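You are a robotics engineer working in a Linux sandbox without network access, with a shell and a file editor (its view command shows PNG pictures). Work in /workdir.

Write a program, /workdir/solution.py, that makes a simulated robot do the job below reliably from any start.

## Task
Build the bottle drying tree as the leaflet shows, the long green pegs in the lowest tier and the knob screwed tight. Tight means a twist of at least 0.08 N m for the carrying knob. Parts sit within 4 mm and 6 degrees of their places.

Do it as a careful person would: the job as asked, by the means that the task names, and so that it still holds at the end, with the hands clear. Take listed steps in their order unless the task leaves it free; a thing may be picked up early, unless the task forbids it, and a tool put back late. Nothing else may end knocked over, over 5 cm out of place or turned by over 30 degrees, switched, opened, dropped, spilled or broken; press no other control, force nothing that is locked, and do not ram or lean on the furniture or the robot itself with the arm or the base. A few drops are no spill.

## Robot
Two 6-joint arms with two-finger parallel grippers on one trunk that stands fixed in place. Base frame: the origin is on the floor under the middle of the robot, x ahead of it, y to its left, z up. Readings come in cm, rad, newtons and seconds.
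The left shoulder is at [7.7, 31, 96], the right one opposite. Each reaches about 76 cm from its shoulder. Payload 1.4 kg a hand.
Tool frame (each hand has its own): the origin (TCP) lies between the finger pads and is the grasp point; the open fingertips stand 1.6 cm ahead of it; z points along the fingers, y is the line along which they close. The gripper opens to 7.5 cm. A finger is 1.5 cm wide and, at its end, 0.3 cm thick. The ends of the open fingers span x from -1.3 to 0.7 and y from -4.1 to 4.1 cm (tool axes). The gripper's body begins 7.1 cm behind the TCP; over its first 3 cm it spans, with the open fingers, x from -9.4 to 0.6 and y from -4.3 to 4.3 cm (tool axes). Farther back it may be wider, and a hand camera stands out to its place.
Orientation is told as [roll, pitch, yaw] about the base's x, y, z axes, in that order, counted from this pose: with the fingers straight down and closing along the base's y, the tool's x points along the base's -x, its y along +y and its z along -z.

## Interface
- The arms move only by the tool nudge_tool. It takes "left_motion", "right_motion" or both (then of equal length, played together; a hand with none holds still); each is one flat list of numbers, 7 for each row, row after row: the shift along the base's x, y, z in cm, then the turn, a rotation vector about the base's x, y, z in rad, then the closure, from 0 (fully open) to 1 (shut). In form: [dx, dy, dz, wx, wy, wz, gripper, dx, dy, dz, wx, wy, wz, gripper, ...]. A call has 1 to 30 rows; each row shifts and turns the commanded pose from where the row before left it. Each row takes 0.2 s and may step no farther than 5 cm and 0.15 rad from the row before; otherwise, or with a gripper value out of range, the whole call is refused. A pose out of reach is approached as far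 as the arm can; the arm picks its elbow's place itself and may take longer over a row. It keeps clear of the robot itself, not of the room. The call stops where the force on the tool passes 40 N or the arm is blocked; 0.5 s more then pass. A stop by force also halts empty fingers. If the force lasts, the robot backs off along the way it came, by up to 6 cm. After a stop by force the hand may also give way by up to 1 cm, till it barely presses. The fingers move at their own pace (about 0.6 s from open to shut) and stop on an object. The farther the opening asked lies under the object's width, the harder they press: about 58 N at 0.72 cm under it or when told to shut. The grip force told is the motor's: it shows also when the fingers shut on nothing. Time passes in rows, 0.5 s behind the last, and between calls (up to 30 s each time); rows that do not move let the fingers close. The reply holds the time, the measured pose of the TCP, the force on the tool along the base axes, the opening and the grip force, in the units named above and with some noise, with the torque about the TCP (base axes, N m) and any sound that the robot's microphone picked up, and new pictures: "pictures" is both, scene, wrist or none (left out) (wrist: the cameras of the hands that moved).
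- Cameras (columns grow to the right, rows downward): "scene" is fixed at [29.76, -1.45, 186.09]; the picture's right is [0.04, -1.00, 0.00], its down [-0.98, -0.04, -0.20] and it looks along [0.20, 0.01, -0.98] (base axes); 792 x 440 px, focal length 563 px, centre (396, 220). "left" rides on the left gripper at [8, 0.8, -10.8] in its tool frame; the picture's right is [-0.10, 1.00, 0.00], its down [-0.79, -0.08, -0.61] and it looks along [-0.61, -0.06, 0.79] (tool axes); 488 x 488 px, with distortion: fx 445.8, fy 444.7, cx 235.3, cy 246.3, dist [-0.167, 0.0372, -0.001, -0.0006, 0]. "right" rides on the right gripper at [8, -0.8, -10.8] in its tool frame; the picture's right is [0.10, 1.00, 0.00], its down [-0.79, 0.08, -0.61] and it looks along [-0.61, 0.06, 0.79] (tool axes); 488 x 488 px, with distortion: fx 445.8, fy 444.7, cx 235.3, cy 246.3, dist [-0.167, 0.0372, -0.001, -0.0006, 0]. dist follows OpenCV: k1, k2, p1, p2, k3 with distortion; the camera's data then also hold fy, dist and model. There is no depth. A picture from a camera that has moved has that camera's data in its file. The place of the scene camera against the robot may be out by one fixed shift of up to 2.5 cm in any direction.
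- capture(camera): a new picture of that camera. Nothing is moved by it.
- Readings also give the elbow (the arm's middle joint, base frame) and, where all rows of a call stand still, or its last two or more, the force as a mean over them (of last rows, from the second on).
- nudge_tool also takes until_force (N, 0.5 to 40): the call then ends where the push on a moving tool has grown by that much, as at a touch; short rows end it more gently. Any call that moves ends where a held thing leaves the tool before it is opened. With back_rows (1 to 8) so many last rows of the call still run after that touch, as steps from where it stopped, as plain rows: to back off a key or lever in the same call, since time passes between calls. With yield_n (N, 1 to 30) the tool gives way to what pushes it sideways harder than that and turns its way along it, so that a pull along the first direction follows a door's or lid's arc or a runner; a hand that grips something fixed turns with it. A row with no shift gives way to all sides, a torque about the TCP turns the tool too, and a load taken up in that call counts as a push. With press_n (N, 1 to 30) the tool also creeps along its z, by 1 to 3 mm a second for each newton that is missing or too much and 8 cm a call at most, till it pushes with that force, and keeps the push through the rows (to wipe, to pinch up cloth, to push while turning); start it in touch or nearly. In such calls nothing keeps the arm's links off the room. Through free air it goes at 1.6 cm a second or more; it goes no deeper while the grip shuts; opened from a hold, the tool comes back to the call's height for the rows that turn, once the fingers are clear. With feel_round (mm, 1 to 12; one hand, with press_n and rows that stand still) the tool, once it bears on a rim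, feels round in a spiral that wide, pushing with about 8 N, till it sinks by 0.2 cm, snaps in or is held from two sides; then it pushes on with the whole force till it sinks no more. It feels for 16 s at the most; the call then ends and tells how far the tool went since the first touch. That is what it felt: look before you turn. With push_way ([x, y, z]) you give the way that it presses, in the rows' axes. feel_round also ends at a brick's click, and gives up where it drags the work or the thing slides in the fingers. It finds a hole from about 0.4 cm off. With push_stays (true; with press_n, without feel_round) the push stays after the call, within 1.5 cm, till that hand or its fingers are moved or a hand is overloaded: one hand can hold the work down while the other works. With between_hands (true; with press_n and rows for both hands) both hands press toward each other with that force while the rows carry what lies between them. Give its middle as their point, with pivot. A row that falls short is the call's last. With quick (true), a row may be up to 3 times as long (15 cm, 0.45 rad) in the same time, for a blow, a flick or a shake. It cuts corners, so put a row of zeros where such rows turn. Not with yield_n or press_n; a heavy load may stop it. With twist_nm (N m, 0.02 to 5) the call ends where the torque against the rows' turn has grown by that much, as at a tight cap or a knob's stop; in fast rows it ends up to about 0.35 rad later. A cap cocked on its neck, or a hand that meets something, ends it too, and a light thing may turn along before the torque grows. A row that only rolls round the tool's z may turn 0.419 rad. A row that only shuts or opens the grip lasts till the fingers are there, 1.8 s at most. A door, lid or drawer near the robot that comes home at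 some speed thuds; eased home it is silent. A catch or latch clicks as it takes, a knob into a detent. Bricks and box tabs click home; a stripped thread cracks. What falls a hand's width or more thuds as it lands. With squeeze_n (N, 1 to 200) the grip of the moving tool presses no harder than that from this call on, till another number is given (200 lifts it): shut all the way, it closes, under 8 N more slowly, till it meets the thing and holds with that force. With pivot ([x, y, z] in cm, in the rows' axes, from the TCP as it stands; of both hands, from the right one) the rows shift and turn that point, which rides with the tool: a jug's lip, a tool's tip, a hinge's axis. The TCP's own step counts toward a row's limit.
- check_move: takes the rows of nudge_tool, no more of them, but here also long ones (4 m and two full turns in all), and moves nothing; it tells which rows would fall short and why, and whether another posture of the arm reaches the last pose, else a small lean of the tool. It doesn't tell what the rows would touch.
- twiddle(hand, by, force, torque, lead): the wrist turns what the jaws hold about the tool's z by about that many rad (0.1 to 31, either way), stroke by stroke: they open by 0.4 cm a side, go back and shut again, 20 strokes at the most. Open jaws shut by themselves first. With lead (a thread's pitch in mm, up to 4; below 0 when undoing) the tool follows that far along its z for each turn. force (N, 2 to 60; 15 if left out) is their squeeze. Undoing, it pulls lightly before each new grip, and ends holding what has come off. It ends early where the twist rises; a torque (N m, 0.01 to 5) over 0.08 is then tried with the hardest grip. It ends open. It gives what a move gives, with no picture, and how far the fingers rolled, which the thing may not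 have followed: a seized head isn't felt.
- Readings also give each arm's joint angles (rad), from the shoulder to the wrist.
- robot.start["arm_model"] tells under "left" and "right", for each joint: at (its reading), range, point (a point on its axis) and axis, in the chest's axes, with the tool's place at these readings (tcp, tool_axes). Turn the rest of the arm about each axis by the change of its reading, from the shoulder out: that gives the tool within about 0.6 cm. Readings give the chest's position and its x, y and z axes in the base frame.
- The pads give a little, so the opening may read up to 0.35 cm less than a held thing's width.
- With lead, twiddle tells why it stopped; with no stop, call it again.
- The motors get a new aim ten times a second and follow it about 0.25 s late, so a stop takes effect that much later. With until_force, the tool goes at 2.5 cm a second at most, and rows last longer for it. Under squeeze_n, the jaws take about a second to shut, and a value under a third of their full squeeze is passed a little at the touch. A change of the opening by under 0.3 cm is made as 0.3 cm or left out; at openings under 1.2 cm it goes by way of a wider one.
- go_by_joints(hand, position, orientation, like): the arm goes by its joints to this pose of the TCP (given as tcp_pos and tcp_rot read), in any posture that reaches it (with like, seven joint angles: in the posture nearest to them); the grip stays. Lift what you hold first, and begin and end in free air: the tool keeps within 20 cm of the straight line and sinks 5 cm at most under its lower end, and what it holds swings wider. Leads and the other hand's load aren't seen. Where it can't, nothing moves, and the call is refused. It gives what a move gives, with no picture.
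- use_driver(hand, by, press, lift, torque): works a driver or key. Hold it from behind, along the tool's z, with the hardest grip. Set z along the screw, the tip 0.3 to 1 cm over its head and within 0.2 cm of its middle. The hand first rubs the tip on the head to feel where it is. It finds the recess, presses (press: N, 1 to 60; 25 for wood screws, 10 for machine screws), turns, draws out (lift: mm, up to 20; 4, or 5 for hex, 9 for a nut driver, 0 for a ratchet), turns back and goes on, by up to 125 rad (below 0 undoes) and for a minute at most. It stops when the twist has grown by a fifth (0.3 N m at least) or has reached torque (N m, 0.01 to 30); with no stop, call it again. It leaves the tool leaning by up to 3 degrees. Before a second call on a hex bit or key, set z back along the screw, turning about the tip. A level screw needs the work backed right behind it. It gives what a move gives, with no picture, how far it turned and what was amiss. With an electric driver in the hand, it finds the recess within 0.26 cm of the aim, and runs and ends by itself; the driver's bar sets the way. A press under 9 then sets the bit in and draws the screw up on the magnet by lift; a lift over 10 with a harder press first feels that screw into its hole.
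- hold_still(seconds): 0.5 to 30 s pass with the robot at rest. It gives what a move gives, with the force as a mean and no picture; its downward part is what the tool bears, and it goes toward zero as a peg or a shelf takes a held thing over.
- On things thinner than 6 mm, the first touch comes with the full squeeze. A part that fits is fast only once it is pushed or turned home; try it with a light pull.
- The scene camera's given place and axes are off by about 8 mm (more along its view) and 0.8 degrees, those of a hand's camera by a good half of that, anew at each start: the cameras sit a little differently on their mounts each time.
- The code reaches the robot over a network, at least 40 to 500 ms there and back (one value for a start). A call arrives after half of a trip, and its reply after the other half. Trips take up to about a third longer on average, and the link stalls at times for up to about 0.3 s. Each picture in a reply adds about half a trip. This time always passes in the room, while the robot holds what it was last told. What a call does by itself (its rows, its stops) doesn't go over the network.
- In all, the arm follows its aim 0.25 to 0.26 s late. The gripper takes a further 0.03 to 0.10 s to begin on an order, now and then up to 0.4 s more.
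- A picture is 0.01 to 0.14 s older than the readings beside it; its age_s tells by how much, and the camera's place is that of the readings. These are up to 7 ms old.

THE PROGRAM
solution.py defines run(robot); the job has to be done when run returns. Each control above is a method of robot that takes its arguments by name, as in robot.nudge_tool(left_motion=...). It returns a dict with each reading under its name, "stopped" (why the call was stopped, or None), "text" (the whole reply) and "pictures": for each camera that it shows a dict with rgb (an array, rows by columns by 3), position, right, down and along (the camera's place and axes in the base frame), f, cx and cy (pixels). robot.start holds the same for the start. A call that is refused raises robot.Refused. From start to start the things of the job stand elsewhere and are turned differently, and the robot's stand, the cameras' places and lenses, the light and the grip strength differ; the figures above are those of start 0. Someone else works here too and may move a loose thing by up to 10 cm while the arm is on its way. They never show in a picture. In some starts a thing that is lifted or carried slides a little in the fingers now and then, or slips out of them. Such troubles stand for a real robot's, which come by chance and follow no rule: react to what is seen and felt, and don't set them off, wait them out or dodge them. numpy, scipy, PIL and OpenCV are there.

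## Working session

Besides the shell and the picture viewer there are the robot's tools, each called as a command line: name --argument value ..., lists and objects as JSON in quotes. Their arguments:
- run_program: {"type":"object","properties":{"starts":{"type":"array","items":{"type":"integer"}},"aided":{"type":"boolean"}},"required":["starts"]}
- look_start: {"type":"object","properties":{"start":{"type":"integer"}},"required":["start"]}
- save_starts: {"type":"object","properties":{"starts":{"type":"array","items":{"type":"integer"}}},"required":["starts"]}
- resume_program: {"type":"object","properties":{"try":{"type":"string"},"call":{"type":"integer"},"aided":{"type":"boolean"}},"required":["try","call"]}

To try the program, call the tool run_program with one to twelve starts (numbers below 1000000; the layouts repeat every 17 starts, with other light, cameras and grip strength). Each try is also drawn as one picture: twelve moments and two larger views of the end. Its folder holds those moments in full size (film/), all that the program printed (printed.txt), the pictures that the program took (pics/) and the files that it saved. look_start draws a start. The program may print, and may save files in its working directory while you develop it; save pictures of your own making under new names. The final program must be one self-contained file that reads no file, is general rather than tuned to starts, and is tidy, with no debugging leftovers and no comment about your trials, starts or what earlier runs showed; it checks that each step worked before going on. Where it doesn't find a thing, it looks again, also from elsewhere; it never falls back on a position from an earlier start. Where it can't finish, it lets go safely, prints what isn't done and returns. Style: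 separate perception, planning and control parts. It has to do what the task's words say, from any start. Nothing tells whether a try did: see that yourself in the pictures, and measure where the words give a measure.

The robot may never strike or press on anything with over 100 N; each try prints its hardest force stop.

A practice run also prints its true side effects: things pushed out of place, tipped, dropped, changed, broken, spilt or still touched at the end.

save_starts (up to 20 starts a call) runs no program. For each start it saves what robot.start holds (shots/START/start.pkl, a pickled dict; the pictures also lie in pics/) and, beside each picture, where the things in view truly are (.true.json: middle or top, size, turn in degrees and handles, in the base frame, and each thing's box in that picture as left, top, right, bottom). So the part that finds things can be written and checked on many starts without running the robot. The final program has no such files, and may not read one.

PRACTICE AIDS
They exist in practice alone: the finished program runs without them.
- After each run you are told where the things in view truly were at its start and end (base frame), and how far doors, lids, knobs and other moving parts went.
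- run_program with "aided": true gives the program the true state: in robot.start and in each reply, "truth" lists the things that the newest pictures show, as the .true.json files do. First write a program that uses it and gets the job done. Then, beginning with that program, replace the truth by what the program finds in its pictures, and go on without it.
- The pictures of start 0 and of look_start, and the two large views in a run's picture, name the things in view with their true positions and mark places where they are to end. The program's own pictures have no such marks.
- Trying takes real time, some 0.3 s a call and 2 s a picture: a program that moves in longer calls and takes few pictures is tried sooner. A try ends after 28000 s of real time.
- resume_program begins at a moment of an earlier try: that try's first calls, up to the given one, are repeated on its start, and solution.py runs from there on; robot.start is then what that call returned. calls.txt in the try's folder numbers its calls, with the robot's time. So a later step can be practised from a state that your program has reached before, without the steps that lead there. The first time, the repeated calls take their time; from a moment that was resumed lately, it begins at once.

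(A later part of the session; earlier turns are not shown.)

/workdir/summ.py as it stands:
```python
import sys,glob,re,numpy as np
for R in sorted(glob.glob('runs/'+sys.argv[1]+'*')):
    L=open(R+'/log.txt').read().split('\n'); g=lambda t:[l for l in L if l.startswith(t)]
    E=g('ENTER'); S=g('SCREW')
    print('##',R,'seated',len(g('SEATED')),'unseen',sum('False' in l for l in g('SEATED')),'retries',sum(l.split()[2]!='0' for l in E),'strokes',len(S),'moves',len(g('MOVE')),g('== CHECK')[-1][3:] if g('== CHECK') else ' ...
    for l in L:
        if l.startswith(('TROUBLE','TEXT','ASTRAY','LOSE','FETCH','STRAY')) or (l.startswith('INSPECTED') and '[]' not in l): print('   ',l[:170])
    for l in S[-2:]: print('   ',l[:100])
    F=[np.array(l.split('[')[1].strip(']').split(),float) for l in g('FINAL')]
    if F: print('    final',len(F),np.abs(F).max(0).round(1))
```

```bash
cd /workdir && python3 summ.py 023; grep -h 'ADOPT\|INSPECTED\|   view' runs/023_start143/log.txt | cut -c1-130 | head -60
```

```text
## runs/023_start107 seated 16 unseen 0 retries 1 strokes 30 moves 6 CHECKPOINT 771 step t=1838.1 cpu=111
    INSPECTED 7 bare_dish0 needed 0 misses 0 [57.3  -6.88 75.94] [ 0. -0.  1.]
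    INSPECTED 42 knob18 needed 0 misses 0 [ 65.65 -51.21  75.36] [0. 0. 1.]
    INSPECTED 46 bare_tier17 needed 0 misses 0 [ 70.86 -33.36  76.61] [-0.  0.  1.]
    INSPECTED 50 rack1 needed 0 misses 0 [ 52.36 -30.44  77.  ] [-0.  0.  1.]
    INSPECTED 55 bare_tier15 needed 0 misses 0 [69.29 13.83 76.61] [-0. -0.  1.]
    INSPECTED 59 rack8 needed 0 misses 0 [50.21 16.24 77.01] [-0. -0.  1.]
    INSPECTED 63 bare_tier16 needed 0 misses 0 [67.38 33.81 76.61] [-0. -0.  1.]
    INSPECTED 766 dish0 needed 0 misses 0 [53.08 -3.86 75.78] [0. 0. 1.]
    INSPECTED 768 green13 needed 0 misses 0 [58.98 -0.1  83.98] [0.55 0.35 0.76]
    INSPECTED 770 knob18 needed 0 misses 0 [ 53.15  -3.8  101.44] [0. 0. 1.]
    SCREW 0.4 twist 0.2 followed 10.5 1 0
    SCREW 0.28 twist 0.3 followed 58.9 2 0
    final 16 [0.3 0.2 1.  1.5 1.5 1. ]
## runs/023_start129 seated 16 unseen 0 retries 2 strokes 31 moves 5 CHECKPOINT 782 step t=1881.8 cpu=104
    INSPECTED 8 knob18 needed 0 misses 0 [ 74.88 -42.96  75.2 ] [ 0. -0.  1.]
    INSPECTED 13 rack1 needed 0 misses 0 [ 47.54 -32.47  76.94] [-0. -0.  1.]
    INSPECTED 17 bare_tier16 needed 0 misses 0 [ 67.81 -31.29  76.56] [-0.  0.  1.]
    INSPECTED 22 bare_tier15 needed 0 misses 0 [69.86 12.28 76.48] [0. 0. 1.]
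    INSPECTED 26 bare_tier17 needed 0 misses 0 [72.57 30.2  76.51] [-0. -0.  1.]
    INSPECTED 33 bare_dish0 needed 0 misses 0 [51.25 -8.18 75.79] [ 0. -0.  1.]
    INSPECTED 74 rack8 needed 0 misses 0 [52.71 21.72 77.02] [-0. -0.  1.]
    INSPECTED 776 dish0 needed 0 misses 0 [48.39  0.14 75.84] [-0.  0.  1.]
    INSPECTED 779 green4 needed 0 misses 0 [48.91 -6.86 84.03] [ 0.04 -0.66  0.75]
    INSPECTED 781 white7 needed 0 misses 0 [42.54 -0.13 97.68] [-0.66 -0.04  0.75]
    SCREW 0.14 twist 0.22 followed 49.7 1 0
    SCREW 0.31 twist 0.25 followed 37.1 2 0
    final 16 [0.7 0.3 1.1 1.4 1.6 0.8]
## runs/023_start143 seated 16 unseen 0 retries 0 strokes 30 moves 6 CHECKPOINT 803 step t=2277.3 cpu=401
    INSPECTED 10 bare_dish0 needed 0 misses 0 [55.53 -3.7  75.75] [-0.  0.  1.]
    INSPECTED 46 knob18 needed 0 misses 0 [ 62.98 -30.34  75.38] [0. 0. 1.]
    INSPECTED 55 rack1 needed 0 misses 0 [43.54 24.94 77.08] [-0. -0.  1.]
    INSPECTED 63 bare_tier15 needed 0 misses 0 [ 81.54 -36.35  76.72] [-0.  0.  1.]
    INSPECTED 71 rack8 needed 0 misses 0 [ 44.44 -28.37  77.11] [-0.  0.  1.]
    INSPECTED 76 bare_tier16 needed 0 misses 0 [57.78 25.13 76.74] [-0. -0.  1.]
    INSPECTED 87 bare_tier17 needed 0 misses 0 [67.97 39.68 76.75] [-0. -0.  1.]
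    FETCH ('top_tier15', 'right', np.float64(1.485851742104854), 1.9)
    INSPECTED 796 dish0 needed 0 misses 0 [49.01  1.94 75.92] [0. 0. 1.]
    INSPECTED 799 green11 needed 0 misses 0 [50.63 -4.92 84.11] [ 0.15 -0.64  0.75]
    INSPECTED 802 white12 needed 0 misses 0 [43.31  0.94 97.79] [-0.65 -0.12  0.75]
    SCREW 0.27 twist 0.28 followed 7.2 1 0
    SCREW 0.45 twist 0.26 followed -8.8 2 0
    final 16 [0.4 0.3 1.  1.6 1.7 1.8]
## runs/023_start17 seated 16 unseen 0 retries 0 strokes 30 moves 6 CHECKPOINT 808 step t=2114.9 cpu=124
    INSPECTED 7 bare_dish0 needed 0 misses 0 [54.93 -7.62 75.95] [0. 0. 1.]
    INSPECTED 41 knob18 needed 0 misses 0 [ 66.1  -36.66  75.54] [ 0. -0.  1.]
    INSPECTED 45 bare_tier15 needed 0 misses 0 [ 80.26 -36.52  76.79] [-0.  0.  1.]
    INSPECTED 49 rack1 needed 0 misses 0 [ 49.24 -32.97  77.18] [-0.  0.  1.]
    INSPECTED 54 rack8 needed 0 misses 0 [48.98 17.   77.16] [-0. -0.  1.]
    INSPECTED 58 bare_tier17 needed 0 misses 0 [68.84 17.38 76.77] [-0.  0.  1.]
    INSPECTED 62 bare_tier16 needed 0 misses 0 [56.12 36.21 76.78] [-0. -0.  1.]
    TROUBLE 223 the tier is not seen where it was
    LOSE 225 tier17 [68.68 17.33 73.94]
    INSPECTED 238 tier17 needed 2 misses 3 [51.74 -5.41 77.28] [ 0. -0.  1.]
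    LOSE 238 tier17 [51.74 -5.41 74.45]
    INSPECTED 246 tier17 needed 0 misses 0 [70.67  9.26 76.77] [-0. -0.  1.]
    FETCH ('top_tier15', 'right', np.float64(2.8694016605189017), 1.9)
    INSPECTED 801 dish0 needed 0 misses 0 [51.28 -2.36 75.94] [0. 0. 1.]
    INSPECTED 804 white14 needed 0 misses 0 [55.39  1.78 90.29] [0.46 0.47 0.76]
    INSPECTED 807 white9 needed 0 misses 0 [51.12 -8.2  97.77] [-0.02 -0.66  0.75]
    SCREW 0.36 twist 0.29 followed 24.1 1 0
    SCREW 0.26 twist 0.21 followed 69.1 2 0
    final 16 [0.2 0.3 0.9 1.5 1.6 1.3]
ADOPT 5 bare_dish0 1.5 [57.2 -5.6 76. ] [0. 0. 1.] False
ADOPT 5 knob18 1.57 [ 63.6  -31.2   75.42] [-0.  0.  1.] False
   view bare_dish0 1.54
   view bare_dish0 1.52
INSPECTED 10 bare_dish0 needed 0 misses 0 [55.53 -3.7  75.75] [-0.  0.  1.]
   view knob18 1.53
   view knob18 1.44
INSPECTED 46 knob18 needed 0 misses 0 [ 62.98 -30.34  75.38] [0. 0. 1.]
ADOPT 51 rack1 1.73 [43.6  24.8  77.02] [0. 0. 1.] False
   view rack1 1.74
   view rack1 1.68
INSPECTED 55 rack1 needed 0 misses 0 [43.54 24.94 77.08] [-0. -0.  1.]
ADOPT 59 bare_tier15 1.7 [ 81.2 -36.   76.7] [0. 0. 1.] False
   view bare_tier15 1.61
   view bare_tier15 1.64
INSPECTED 63 bare_tier15 needed 0 misses 0 [ 81.54 -36.35  76.72] [-0.  0.  1.]
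ADOPT 66 rack8 1.78 [ 44.4  -28.    77.11] [0. 0. 1.] False
ADOPT 66 bare_tier16 1.65 [58.   24.8  76.73] [0. 0. 1.] False
   view rack8 1.78
   view rack8 1.68
INSPECTED 71 rack8 needed 0 misses 0 [ 44.44 -28.37  77.11] [-0.  0.  1.]
   view bare_tier16 1.52
   view bare_tier16 1.58
INSPECTED 76 bare_tier16 needed 0 misses 0 [57.78 25.13 76.74] [-0. -0.  1.]
ADOPT 82 bare_tier17 1.66 [68.4  39.2  76.74] [0. 0. 1.] False
   view bare_tier17 1.61
   view bare_tier17 1.53
INSPECTED 87 bare_tier17 needed 0 misses 0 [67.97 39.68 76.75] [-0. -0.  1.]
   view dish0 1.5
INSPECTED 796 dish0 needed 0 misses 0 [49.01  1.94 75.92] [0. 0. 1.]
   view green11 1.74
INSPECTED 799 green11 needed 0 misses 0 [50.63 -4.92 84.11] [ 0.15 -0.64  0.75]
   view white12 1.25
INSPECTED 802 white12 needed 0 misses 0 [43.31  0.94 97.79] [-0.65 -0.12  0.75]
```

```bash
cd /workdir && ls && wc -l src/*.py && cat build.py && cat hooks.py && cat x2.py && cat ed.py
```

```text
__pycache__
build.py
cal.pkl
dev.py
dry
dry.py
ed.py
handviews.pkl
hooks.py
kin.py
layouts.pkl
mont.py
old
ov.py
pics
runs
shots
solution.py
src
start0
summ.py
t0.py
t1.py
t10.py
t11.py
t12.py
t13.py
t14.py
t15.py
t16.py
t17.py
t2.py
t20.py
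t21.py
t22.py
t23.py
t24.py
t3.py
t30.py
t31.py
t32.py
t33.py
t34.py
t35.py
t4.py
t5.py
t6.py
t7.py
t8.py
t9.py
v
vis.py
x1.py
x2.py
x3.py
x4.py
   134 src/a_geometry.py
   239 src/b_parts.py
   109 src/c_arm.py
   283 src/d_world.py
   365 src/e_vision.py
   164 src/f_stock.py
   137 src/g_planning.py
   256 src/g_planning2.py
   173 src/h_control.py
   524 src/i_job.py
  2384 total
import glob,sys
def source(upto='z'):
    return ''.join(open(f).read() for f in sorted(glob.glob('/workdir/src/*.py')) if f.split('/')[-1][0]<=upto)
if __name__=='__main__':
    s=source()
    if len(sys.argv)>1: s+='\n\n'+''.join(open('/workdir/'+f).read()+'\n' for f in sys.argv[1:])
    open('/workdir/solution.py','w').write(s); print(len(s.splitlines()),'lines')
# ---- development hooks (never part of the final program) ----
import pickle, json, os, time, sys
np.set_printoptions(precision=2, suppress=True, linewidth=170)
DEV = dict(calls=0, n=0, job=None, truth={}, verbose=1)
def _log(*a):
    if not a: return
    with open('log.txt', 'a') as f: print(*a, file=f)
class Counted:
    def __init__(s, robot): s.r = robot; s.start = robot.start; s.Refused = robot.Refused
    def __getattr__(s, name):
        f = getattr(s.r, name)
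        def g(**kw):
            DEV['calls'] += 1
            r = f(**kw)
            if r.get('truth'):
                DEV['truth'] = r['truth']
                if kw.get('camera') == 'scene':
                    with open('truth.txt', 'a') as f_: print(DEV['calls'], json.dumps(r['truth']), file=f_)
            if r.get('stopped'): _log('STOPPED', DEV['calls'], name, r['stopped'])
            if name != 'capture':
                extra = [l for l in r['text'].split('\n') if l.split(':')[0].replace('left_','').replace('right_','') not in ('time_s','tcp_pos','tcp_rot','force','ft_torque','grip_width','grip_force','joint angles','elbow','chest position','chest axes','mean force') and 'joints allow' not in l]
                if extra: _log('TEXT', DEV['calls'], name, extra)
            return r
        return g
_play = Hand.play
def play(self, aims, **o):
    _play(self, aims, **o)
    if DEV['verbose'] > 1:
        r = self.rig.reply
        _log(f"   P{DEV['calls']} {self.side} q{self.arm.reading} lead{np.round(self.lead()*1e3)} bias{np.round(self.friction.state[:,0]*1e3)} F{r[self.side+'_force']} T{r[self.side+'_ft_torque']} w{self.arm.opening}")
Hand.play = play
def _lead(hand, ways, usual, free):
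    g = gap(hand.aim, hand.arm.chain.tool(hand.arm.reading + usual))
    with open('leads.txt', 'a') as f: print(json.dumps([DEV['calls'], hand.side, bool(free), hand.arm.reading.tolist(), hand.lead().tolist(), ways.tolist(), usual.tolist(), g.tolist(), bool(hand.arm.world.held_by(hand.arm))]), file=f)
    if free and np.linalg.norm(g / hand.ASTRAY) > 1: _log('ASTRAY', DEV['calls'], hand.side, g)
def _name(p): return f"{p.kind.replace(' ','_')}{p.world.kit.index(p)}"
_measure = Sight.measure
def measure(self, part, sighted=False):
    before = inv(self.camera.pose()) @ part.pose()
    ok = _measure(self, part, sighted); f = self.fits[part]
    if f.share > 0:
        g = gap(f.frame, before)
        _log(f"   c{DEV['calls']} {_name(part):12s} {'ok ' if ok else 'BAD'} sh{f.share:.2f} q{f.quality:.2f} t{f.tint:.2f} s{f.surprise:.1f} mm{np.round(g[:3]*10,1)} deg{np.round(np.degrees(g[3:]),1)}")
        if not hasattr(self, 'marks'):
            self.marks = []; self.name = f"ov/{DEV['calls']:03d}"; os.makedirs('ov', exist_ok=True)
            cv2.imwrite(self.name + '.jpg', self.view.rgb[:, :, ::-1], [cv2.IMWRITE_JPEG_QUALITY, 92])
        self.marks.append((_name(part), ok, f.outline.at(f.frame)[0] if len(f.outline.points) else np.zeros((0, 2))))
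        pickle.dump(self.marks, open(self.name + '.pkl', 'wb'))
    return ok
Sight.measure = measure
_lose = Body.lose
def lose(self):
    _log('LOSE', DEV['calls'], _name(self), self.pose()[:3, 3]); _lose(self)
Body.lose = lose
def report(job):
    w = job.world
    for a in w.arms.values():
        sd = np.sqrt(np.diag(w.cov))[a.slot]
        _log(a.side, 'off', 1000 * a.errors[:6], 'sd', 1000 * sd[:6], '\n   lash', 1000 * a.errors[12:18], 'flex', 1000 * a.errors[18:21], 'base', a.errors[21:24], 'cam', gap(a.camera.local, a.mount) * [1, 1, 1, 1000, 1000, 1000])
    for p in w.parts:
        if p.kind not in ('green', 'white'): _log(_name(p), p.pose()[:3, 3], round(np.degrees(heading(p.pose())), 1))
    _log('table', w.table.local[2, 3])
def checkpoint(job, tag):
    robot, job.rig.robot = job.rig.robot, None
    reply, job.rig.reply = job.rig.reply, None
    class P(pickle.Pickler):
        def reducer_override(s, o):
            if isinstance(o, type) and globals().get(o.__name__) is o and o.__module__ == __name__: return eval, (f"__import__('builtins').CLASSES['{o.__name__}']",)
            return NotImplemented
    os.makedirs('ck', exist_ok=True)
    P(open(f"ck/{DEV['calls']}.pkl", 'wb')).dump(job); job.rig.robot, job.rig.reply = robot, reply
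    _log(f"== CHECKPOINT {DEV['calls']} {tag} t={reply['time_s'] if reply else 0} cpu={time.process_time():.0f}")
def restore(path, robot=None):
    import builtins
    builtins.CLASSES = globals()
    job = pickle.load(open(path, 'rb')); job.rig.robot = robot
    DEV['calls'] = int(os.path.basename(path)[:-4]); return job
_run = run
def run(robot):
    _run(Counted(robot))
def sub(path, a, b, n=1):
    s=open(path).read(); assert s.count(a)>=1, (path,a); assert n!=1 or s.count(a)==1,(path,a,s.count(a)); open(path,'w').write(s.replace(a,b))
def between(path, a, b, new):
    s=open(path).read(); i=s.index(a); j=s.index(b,i) if b else len(s); open(path,'w').write(s[:i]+new+s[j:])
J='src/i_job.py'
```

```bash
cd /workdir && cat src/i_job.py
```

```text
# =============================================================================
# Control 2: looking, taking, seating and screwing
# =============================================================================

TIGHT_TWIST, THREAD_PITCH, KNOB_SQUEEZE, STARTED = 0.08, 0.175, 20, 0.15
SLIDES = np.array([upright(0.0, 0.0, -down, yaw) for down in (0.0, 1.5, 3.0) for yaw in np.radians(range(-45, 45, 15))])


class Skills:
    def __init__(self, robot):
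        self.world = World(robot.start)
        self.rig, self.stock, self.plan = Rig(robot, self.world), Stock(self.world), Planner(self.world)
        self.hands, self.doubted = list(self.rig.hands.values()), set()

    # ----- moving and looking -----

    def other(self, hand):
        return next(each for each in self.hands if each is not hand)

    def hands_for(self, place):
        """Both hands, the nearer one first."""
        return sorted(self.hands, key=lambda hand: np.linalg.norm(place - hand.arm.chain.root))

    def go(self, hand, posture):
        route = Room(self.world, hand.arm, hand.arm.opening).route(posture)
        if route is None:
            raise Trouble(f"the {hand.side} arm has no free way")
        hand.travel(route)

    def park(self, *hands):
        """Takes hands out of the way; one that holds something stays over the table."""
        for hand in hands:
            posture = LADEN if self.world.held_by(hand.arm) else PARKED
            if np.abs(hand.arm.posture() - posture).max() > 0.15:
                self.go(hand, posture)

    def look(self, hand, part):
        """Takes a picture with the hand's camera, and measures a part and what it rests on."""
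        sight = self.rig.sight(hand.side)
        for each in [*self.world.under(part), part]:
            sight.measure(each)
        return sight

    def tour(self, hand, marks, count, distances, elevations, visited):
        """Pictures of some marks from postures that are easy, yet unlike those visited."""
        for _ in range(count):
            self.park(self.other(hand))
            postures, costs, _ = viewpoints(self.world, hand.arm, marks, distances, elevations)
            if not len(postures) or self.world.held_by(hand.arm):
                return
            if visited:
                costs = costs - 1.5 * np.linalg.norm(postures[:, None] - visited, axis=2).min(1)
            visited.append(postures[costs.argmin()])
            self.go(hand, visited[-1])
            sight = self.rig.sight(hand.side)
            self.stock.survey(sight)
            self.stock.note(sight)
            yield sight

    def post(self, helper, hand, frame):
        """Sets the helping hand's camera to watch the other hand's work along the frame's z."""
        posture = watching_post(self.world, helper.arm, carry(frame, np.arange(5)[:, None] * EZ), hand.arm.camera.pose()[:3, 3])
        if posture is not None:
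            self.go(helper, posture)

    def jolt(self, part, across, yaw):
        """Allows for an unseen move of the thing on the table that a part belongs to."""
        [*self.world.under(part), part][0].loosen(spread_of(across, 0.0, 0.0, yaw))

    # ----- taking a part and putting it down -----

    def reach_for(self, grasp):
        """Brings the open fingers round a part, after a look from close by."""
        hand, arm, part = self.rig.hands[grasp.arm.side], grasp.arm, grasp.part
        hand.open_to(grasp.grips.opening)
        self.go(hand, arm.solve(part.pose() @ grasp.tool @ shift(-EZ * STAND_OFF)))
        if not self.look(hand, part).sees(part):
            raise Trouble(f"the {part.kind} is not seen where it was", part)
        goal, hand.grips = part.pose() @ grasp.tool, grasp.grips
        hand.glide(goal @ shift(-EZ * 2.5), 1.5)
        hand.glide(goal, 0.7, free=not grasp.grips.dip)
        _log("REACH", _name(part), (inv(goal) @ arm.pose())[:3, 3] * 10)
        return hand

    def shut(self, hand, part, squeeze=FULL_SQUEEZE):
        width = hand.open_to(0.0, squeeze)
        if width < PEG_RADIUS and part not in self.world.tree():
            self.stock.reject(part)
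        if not hand.holds_fast():
            raise Trouble(f"the fingers shut to {width:.1f} cm on the {part.kind}", part)

    def withdraw(self, hand):
        """Opens the fingers and draws them back from what they were round."""
        hand.open_to(hand.grips.opening)
        hand.grips = None
        hand.glide(hand.arm.pose() @ shift(-EZ * STAND_OFF), 1.5)

    def pick(self, grasp):
        hand, arm, part, grips = self.reach_for(grasp), grasp.arm, grasp.part, grasp.grips
        self.shut(hand, part)
        self.jolt(part, 0.15, 0.02)
        grip = inv(arm.pose()) @ part.pose() @ grips.flipped @ grips.handle
        grip[1, 3] = 0.0
        grip[:3, :3] = aligning(grip[:3, 2], unit(grip[:3, 2] * [1, 0, 1])) @ grip[:3, :3]
        part.attach(arm, grip @ inv(grips.handle), 0.0)
        self.loosen_grip(hand, part)
        hand.glide(shift(EZ * LIFT) @ arm.pose(), 0.8, free=False)
        return hand

    def loosen_grip(self, hand, part, scale=1.0):
        """Allows for a slide of the held part between the pads."""
        spread, axis = np.diag(np.square([0.25, 0.08, 0.25, 0.015, 0.05, 0.015])), (part.local @ hand.grips.handle)[:3, 2]
        if "tier" in part.kind:
            spread[3:, 3:] += 0.04 ** 2 * np.outer(axis, axis)
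        part.loosen(spread * scale ** 2, hand.grips.handle[:3, 3])

    def see_held(self, hand, part, watchers, base=None):
        """Measures how the part lies in the fingers, searching ever more widely, and where its base stands."""
        for scale in (1.0, 3.0, 6.0):
            self.loosen_grip(hand, part, scale)
            sights = [self.look(each, base) if base else self.rig.sight(each.side) for each in watchers]
            if "tier" in part.kind:
                choose_place(sights, part, part.local @ SLIDES, [part])
            if any([sight.measure(part) for sight in sights]):
                return base is None or any(sight.sees(base) for sight in sights)
        raise Trouble(f"the {part.kind} is not seen in the hand")

    def set_down(self, hand, part):
        """Stands the held part on a free and handy place of the table, or else lays it there."""
        world, arm, table = self.world, hand.arm, self.world.table
        self.see_held(hand, part, [hand])
        ways = (True,) if part.kind in PEG_LENGTHS else (False, True)
        spot = next(filter(None, (self.plan.spot(arm, part, part.local, hand.grips, lying) for lying in ways)), None)
        if spot is None:
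            raise Trouble(f"there is no place to put the {part.kind} down")
        place = inv(table.pose()) @ spot[1]
        _log("DOWN", _name(part), place[:3, 3], np.degrees(np.arccos(place[2, 2])))
        self.go(hand, arm.solve(shift(EZ * HOVER) @ spot[1] @ inv(part.local)))
        self.see_held(hand, part, [hand])
        hand.glide(shift(-EZ * 0.3) @ table.pose() @ place @ inv(part.local), 0.5, free=False)
        hand.open_to(hand.grips.opening)
        if place[2, 2] > 0.9:
            part.attach(table, righted(place), spread_of(0.4, 0.01, 0.002, 0.1))
        else:
            part.attach(table, place, spread_of(0.6, 0.1, 0.05, 0.1))
        self.withdraw(hand)
        if not self.look(hand, part).sees(part):
            raise Trouble(f"the {part.kind} is not seen where it was put down", part)

    # ----- putting a part into its seat -----

    def enter(self, hand, part, base, mouth):
        """Starts the held part into the mouth of its seat, after rehearsing the way just short of it."""
        arm, helper, trim = hand.arm, self.other(hand), np.zeros(3)

        def tool_at(height):
            return base.pose() @ mouth @ shift(trim + EZ * height) @ inv(part.local)

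        def offset():
            return (inv(base.pose() @ mouth) @ part.pose())[:3, 3]

        self.post(helper, hand, base.pose() @ mouth)
        for attempt in range(5):
            if not self.see_held(hand, part, [helper, hand], base):
                raise Trouble(f"the {base.kind} is not seen where it was", base)
            ends = arm.solve(np.array([tool_at(1.8), tool_at(-FITTINGS[part.kind].depth)]))
            if not hand.holds_fast() or Room(self.world, arm, arm.opening).slack(ends).min() < -0.03:
                raise Trouble(f"the {part.kind} has slid in the fingers")
            _log("seen", offset() * 10)
            hand.glide(tool_at(1.8), 0.7)
            for gain in (0.9, 0.5):
                hand.run_up(tool_at(1.8), tool_at(0.5))
                miss = offset() - EZ * 0.5
                trim -= gain * miss * [1, 1, 0.5]
                _log("rehearsed", miss * 10)
                if gain > 0.8:
                    self.look(helper, base).measure(part)
            hand.run_up(tool_at(1.4), tool_at(-0.6))
            _log("ENTER", _name(part), attempt, offset() * 10)
            if -offset()[2] > STARTED + 1.5 * max(np.hypot(*offset()[:2]) - 0.2, 0.0):
                return
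            hand.glide(tool_at(1.8), 0.7, free=False)
            self.jolt(base, 0.2, 0.015)
        raise Trouble(f"the {part.kind} doesn't go in")

    def sink(self, hand, part, base, seat):
        """Takes a part that has been started down its seat, the knob onto its thread. Tells how high it still stands."""
        arm, helper, depth, is_knob = hand.arm, self.other(hand), FITTINGS[part.kind].depth, part.kind == "knob"
        for beyond in (0.2, 0.5):
            if is_knob:
                pivot = part.pose()[:3, 3]
                angle = self.plan.free_turn(arm, pivot, arm.pose(), [part])
                hand.glide(arc(pivot, arm.pose(), -angle, [1.0], -beyond * EZ)[0, 0], 1.2, free=False)
            else:
                hand.glide(base.pose() @ seat @ shift(-EZ * beyond) @ inv(part.local), 0.4, free=False)
            self.jolt(base, 0.3, 0.02)
            base_seen = self.see_held(hand, part, [helper, hand] if is_knob else [helper], base)
            place = inv(base.pose() @ seat) @ part.pose()
            height, aside = place[2, 3], np.hypot(*carry(place, EZ * depth)[:2])
            _log("BOTTOM", place[:3, 3] * 10, aside * 10, base_seen)
            if aside > 0.8 or height > depth - STARTED:
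                raise Trouble(f"the {part.kind} has missed its seat", base)
            if is_knob or height < 0.25:
                break
        return height

    def insert(self, hand, part, base, seat):
        """Carries the held part to its seat, puts it in, and looks whether it sits there."""
        helper, mouth = self.other(hand), seat @ shift(EZ * FITTINGS[part.kind].depth)
        hover = base.pose() @ mouth @ shift(EZ * HOVER) @ inv(part.local)
        self.go(hand, hand.arm.solve(hover))
        try:
            self.enter(hand, part, base, mouth)
            height = self.sink(hand, part, base, seat)
        except Trouble:
            out = (base.pose() @ mouth)[:3, 2]
            hand.glide(shift(out * np.dot(out, gap(hover, hand.arm.pose())[:3])) @ hand.arm.pose(), 0.7, free=False)
            raise
        hand.open_to(hand.grips.opening)
        part.settle(base, seat, spread_of(0.04, 0.15, 0.02, 0.03 * ("tier" in part.kind)), height * (part.kind == "knob"))
        self.doubted.add(part)
        self.withdraw(hand)
        self.jolt(base, 0.15, 0.01)
        if any([self.look(each, part).sees(part) for each in (helper, hand)]):
            self.doubted.remove(part)
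        _log("SEATED", _name(part), part not in self.doubted, base.kind, part.misfit() * [10, 10, 10, 57, 57, 57])
        self.park(helper, hand)

    # ----- moving the tree, and screwing -----

    def move_tree(self, angle, drift):
        """Turns and shifts the tree on the table by its uppermost tier, as far as one easy stroke goes."""
        dish = self.world.dish
        for angle, drift in [(share * np.clip(angle, -QUARTER, QUARTER), share * drift) for share in (1.0, 0.7, 0.5, 0.3)]:
            grasp = self.plan.turning(angle, drift)
            if grasp and grasp.cost < 3 * EASY:
                break
        if grasp is None:
            raise Trouble("the tree can't be moved")
        _log("MOVE", np.degrees(angle), drift, grasp.arm.side, grasp.cost)
        hand, arm, tier = self.reach_for(grasp), grasp.arm, grasp.part
        self.shut(hand, tier)
        self.doubted.update(self.world.strays())
        shares = eased(max(abs(angle) / 0.08, np.linalg.norm(drift) / 0.7))
        hand.follow(arm.solve(arc(dish.pose()[:3, 3], arm.pose(), angle, shares, drift)[0]), free=False)
        dish.local = shift(drift) @ dish.local @ spin(EZ * angle)
        dish.loosen(spread_of(0.4 + 0.04 * np.linalg.norm(drift), 0.0, 0.0, 0.07))
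        tier.loosen(spread_of(0.02, 0.1, 0.005, 0.04))
        self.withdraw(hand)
        if not self.look(hand, tier).sees(tier):
            self.doubted.add(dish)
        self.park(hand)

    def follow_tree(self, hand, knob, sweep):
        """Measures the tree after a stroke on its knob. Tells how far it has turned along, and whether the knob was seen."""
        dish, before = self.world.dish, heading(self.world.dish.pose())
        for tier in self.world.tiers():
            tier.settle(tier.parent, tier.seat, spread_of(0.03, 0.03, 0.008, 0.02))
        self.jolt(dish, 0.4, 0.0)
        knob.loosen(spread_of(0.02, 0.05, 0.005, 0.0))
        sights = [self.rig.sight("scene"), self.rig.sight(hand.side)]
        measure_tree(sights, -np.arange(0.0, sweep + 0.1, 0.1))
        return wrap(before - heading(dish.pose())), sights[1].measure(knob)

    def screw(self, knob):
        """Turns the knob down stroke by stroke, till it twists far harder than it has to or takes the tree along."""
        stroke = self.plan.stroke(knob)
        if stroke is None:
            raise Trouble("the knob can't be reached for turning")
        grasp, sweep = stroke
        _log("STROKE", grasp.arm.side, np.degrees(sweep), np.degrees(np.arccos(-grasp.tool[2, 2])), grasp.cost)
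        first = pose(knob.pose()[:3, :3]) @ grasp.tool
        hand, idle, signs, blind = self.reach_for(grasp), [], 0, 0

        def tool_at(angle, sink=0.0):
            return shift(knob.pose()[:3, 3] - sink * EZ) @ spin(-EZ * angle) @ first

        for _ in range(int(2.0 * STUD_HEIGHT / THREAD_PITCH * 2 * np.pi / sweep)):
            if np.linalg.norm(gap(tool_at(0.0), hand.arm.pose())[:3]) > 0.3:
                hand.glide(tool_at(0.0))
            self.shut(hand, knob, KNOB_SQUEEZE)
            hand.glide(tool_at(sweep, 0.2), 1.5, free=False)
            twist = hand.twist() - np.median(idle or [0.05])
            idle += [hand.twist()] if knob.misfit()[2] > THREAD_PITCH else []
            hand.open_to(grasp.grips.opening)
            hand.glide(tool_at(0.0), 1.8)
            followed, seen = self.follow_tree(hand, knob, sweep)
            signs = signs + 1 if twist > 2 * TIGHT_TWIST or followed > 0.3 * sweep else 0
            blind = 0 if seen else blind + 1
            _log("SCREW", round(knob.misfit()[2] * 10, 2), "twist", round(twist, 2), "followed", round(np.degrees(followed), 1), signs, blind)
            if signs == 2 or blind == 3:
                break
        self.withdraw(hand)
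        self.park(hand)
        if signs < 2:
            raise Trouble("the knob hasn't come tight", knob)


# =============================================================================
# The job
# =============================================================================

MOST_STEPS, MOST_SETBACKS = 90, 6
MOST_SHIFT, MOST_TILT = 0.4, np.radians(6)
SEARCH_PLACES = [(x, y) for y in (-42.0, -15.0, 15.0, 42.0) for x in (42.0, 66.0)]
NAMES = {"green": "long green peg", "white": "short white peg"}


class Job(Skills):
    def __init__(self, robot):
        super().__init__(robot)
        self.sought, self.searched_from = set(), {side: [] for side in SIDES}
        self.calibrated, self.homings, self.tight, self.done = False, 0, False, False

    # ----- knowing where everything is -----

    def take_stock(self):
        """Makes sure of where everything stands, looking again from elsewhere for what is missing."""
        world, stock = self.world, self.stock
        self.park(*self.hands)
        sight = self.rig.sight("scene")
        stock.check(sight)
        stock.gather(sight)
        self.inspect()
        if self.plan.setbacks or not self.sought.issuperset(world.lost()):
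            self.search()
        self.sought = set(world.lost())
        self.park(*self.hands)
        missing = [part.kind for part in world.lost() if part.kind not in PEG_LENGTHS]
        if missing:
            raise Trouble("not found: " + ", ".join(missing))
        stock.conclude()

    def calibrate(self):
        """Learns how the arms and their cameras differ from their readings, in views of the kit from all round."""
        for hand in self.hands:
            list(self.tour(hand, carry(self.world.dish.pose(), [4 * EZ]), 6, (30.0, 38.0, 46.0), (35, 50, 65, 80), []))
        self.calibrated = True

    def views_of(self, part):
        """Close views of a part from several sides."""
        marks = carry(part.pose(), part.shape.core[::len(part.shape.core) // 8 + 1])
        elevations = (35, 45, 55) if part.parent is self.world.table else (20, 35, 50, 65)
        for hand in self.hands_for(part.middle()):
            yield from self.tour(hand, marks, 3, np.array([23.0, 27.0, 33.0]) + 0.6 * min(part.shape.girth, 10.0), elevations, [])

    def inspect(self):
        """Looks at the parts that are newly found or in doubt, and gives up those that are not there."""
        world, stock = self.world, self.stock
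        while True:
            parts = [part for part in world.parts if part in self.doubted or part in stock.finds]
            if not parts:
                return
            part = min(parts, key=lambda part: (part is not world.dish, len(world.under(part)), part.middle()[1]))
            needed, misses = 2 if part in stock.finds else 1, 0
            for sight in self.views_of(part):
                self.doubted -= {each for each in parts if sight.sees(each)}
                needed, misses = needed - stock.confirms(sight, part), misses + sight.misses(part)
                _log("   view", _name(part), round(stock.sureness(sight.fits[part], part), 2) if sight.sees(part) else None)
                if not needed or misses == 3:
                    break
            self.doubted.discard(part)
            _log("INSPECTED", DEV["calls"], _name(part), "needed", needed, "misses", misses, part.middle(), part.pose()[:3, 2])
            if needed and part in stock.finds:
                stock.reject(part)
            elif needed and misses > 1 and (part.parent is world.table or not world.seated_on(part)):
                part.lose()
            elif part is world.dish and not self.calibrated:
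                self.calibrate()
            stock.finds.pop(part, None)

    def search(self):
        """Looks over the table with the hands' cameras, first where the missing parts were last."""
        world = self.world
        hints = [np.clip(part.middle()[:2], (42.0, -50.0), (70.0, 50.0)) for part in world.lost()][:1]
        places = sorted(SEARCH_PLACES, key=lambda place: np.linalg.norm(place - sum(hints)))
        in_dish = [(world.dish.middle()[:2], rank) for rank in (0, 1) if world.dish.placed and world.area]
        for place, rank in [(hint, 0) for hint in hints] + in_dish + [(place, 0) for place in places + hints]:
            if not world.lost():
                return
            marks = np.array([[*place, TABLE_HEIGHT + 2.0]])
            hand = self.hands_for(marks[0])[rank]
            for sight in self.tour(hand, marks, 1, (36.0, 44.0, 52.0), (45, 55, 65, 80), self.searched_from[hand.side]):
                self.stock.gather(sight)
                self.inspect()

    # ----- building -----

    def deliver(self, hand):
        """Seats what the hand holds; puts it by if it isn't its turn, or if that can't be done from this grip."""
        world, part, wanted = self.world, self.world.held_by(hand.arm), self.plan.wanted()
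        goals = []
        if wanted and wanted[0] == part.kind and hand.grips.central and hand.holds_fast() and self.plan.setbacks % 3 < 2:
            goals.append(wanted[1:])
        if part.kind in PEG_LENGTHS:
            racks = sorted(world.of_kind("rack"), key=lambda rack: np.linalg.norm(rack.middle() - hand.arm.chain.root))
            goals += [(rack, world.free_seats(rack)) for rack in racks]
        for base, seats in goals:
            seat = self.plan.seating(part, hand.grips, base, seats)
            if seat is not None:
                return self.insert(hand, part, base, seat)
        self.set_down(hand, part)

    def clear_up(self):
        """Takes up a stray part, or turns the tree to get at one. Tells whether either could be done."""
        world, grasp = self.world, self.plan.salvage()
        _log("STRAY", DEV["calls"], [(_name(part), part.parent.kind) for part in world.strays()], grasp and (round(grasp.cost, 2), _name(grasp.part), grasp.arm.side, round(np.degrees(np.arccos(-grasp.tool[2, 2]))), grasp.grips.width))
        if grasp:
            self.deliver(self.pick(grasp))
            return True
        near = any(np.linalg.norm(part.middle() - world.dish.middle()) < 2 * DISH_RADIUS for part in world.strays())
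        angle = self.plan.turn_for(self.plan.salvage, None) if near and world.tiers() else 0.0
        if angle:
            self.move_tree(angle, np.zeros(3))
        return bool(angle)

    def bring(self, kind, base, seats):
        """Takes the next part, or first turns the tree or fetches the part where that makes it easier."""
        world, plan = self.world, self.plan
        parts = [part for part in world.of_kind(kind) if part not in world.tree() + world.strays()]
        picks = plan.picks(parts)
        grasp = plan.transfer(picks, base, seats)
        _log("BRING", kind, grasp and (round(grasp.cost, 2), _name(grasp.part), grasp.arm.side, round(np.degrees(np.arccos(-grasp.tool[2, 2])))))
        if kind in PEG_LENGTHS and (grasp is None or grasp.cost > EASY):
            angle = plan.turn_for(lambda: plan.transfer(picks, base, seats), grasp)
            if angle:
                return self.move_tree(angle, np.clip(plan.way_home(), -2.0, 2.0))
        if grasp is None:
            picks = plan.picks(parts, anyhow=True)
            grasp = plan.transfer(picks, base, seats) if kind in PEG_LENGTHS else plan.fetching(picks)
            _log("FETCH", grasp and (_name(grasp.part), grasp.arm.side, grasp.cost, grasp.grips.width))
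        if grasp is None:
            raise Trouble(f"no {NAMES.get(kind, kind)} can be found and brought to the tree", *world.strays())
        self.deliver(self.pick(grasp))

    def tighten(self):
        """Screws the knob tight, and has every part of the tree measured anew."""
        tree = self.world.tree()
        self.screw(self.world.of_kind("knob")[0])
        self.tight, self.doubted = True, set(tree)
        for part in tree[1:]:
            part.settle(part.parent, part.seat, spread_of(0.05, 0.15, 0.015, 0.02 * ("tier" in part.kind)))

    def step(self):
        """Does the next thing that the leaflet asks for."""
        world, plan = self.world, self.plan
        self.take_stock()
        holder = next((hand for hand in self.hands if world.held_by(hand.arm)), None)
        self.tight = self.tight and world.of_kind("knob")[0] in world.tree()
        if holder:
            self.deliver(holder)
        elif world.strays() and self.clear_up():
            return
        elif world.tiers() and self.homings < 3 and np.linalg.norm(plan.way_home()) > 3.5:
            self.homings += 1
            self.move_tree(0.0, plan.way_home())
        elif plan.wanted():
            self.bring(*plan.wanted())
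        elif not self.tight:
            self.tighten()
        else:
            self.done = True
            for part in self.world.tree()[1:]:
                _log("FINAL", _name(part), part.misfit() * [10, 10, 10, 57, 57, 57])

    def recover(self, trouble):
        """After trouble: notes what is in doubt or has left the fingers, and frees a hand that is round something."""
        world = self.world
        self.doubted.update(each for part in trouble.parts for each in [*world.under(part), part])
        for hand in self.hands:
            part = world.held_by(hand.arm)
            if part and hand.open_to(0.0) < PEG_RADIUS:
                part.lose()
                hand.grips = None
                self.doubted.update(each for each in world.parts if each.shape.girth > 2 and np.linalg.norm(each.middle() - part.middle()) < 20)
            elif part is None and hand.grips:
                self.withdraw(hand)

    def build(self):
        trouble = None
        for _ in range(MOST_STEPS):
            try:
                if trouble:
                    self.recover(trouble)
                self.step()
                trouble, self.plan.setbacks = None, 0
                checkpoint(self, "step")
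            except Trouble as setback:
                print("Setback:", setback)
                _log("TROUBLE", DEV["calls"], setback)
                trouble, self.plan.setbacks = setback, self.plan.setbacks + 1
                checkpoint(self, "trouble")
            if self.done or self.plan.setbacks > MOST_SETBACKS:
                break

    def let_go(self):
        """Puts down what a hand still holds, and takes both hands clear."""
        with contextlib.suppress(Trouble):
            self.recover(Trouble("the job is given up"))
            for hand in self.hands:
                if self.world.held_by(hand.arm):
                    self.set_down(hand, self.world.held_by(hand.arm))
        for hand in self.hands:
            with contextlib.suppress(Trouble):
                self.park(hand)

    def shortfalls(self):
        """What isn't done, as far as the robot has seen."""
        tree = self.world.tree()[1:]
        left = collections.Counter(NAMES.get(part.kind, part.kind) for part in self.world.kit[1:] if part.kind != "rack" and part not in tree)
        faults = [f"{count} x {name} not on the tree" for name, count in left.items()]
        faults += [f"a {NAMES.get(part.kind, part.kind)} sits badly" for part in tree
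                   if np.linalg.norm(part.misfit()[:3]) > MOST_SHIFT or np.linalg.norm(part.misfit()[3:5]) > MOST_TILT]
        return faults + ([] if self.tight else ["the knob is not screwed tight"])


def run(robot):
    job = Job(robot)
    job.build()
    job.let_go()
    faults = job.shortfalls()
    print("Not done: " + "; ".join(faults) if faults else "The tree is built and the knob is tight.")
```

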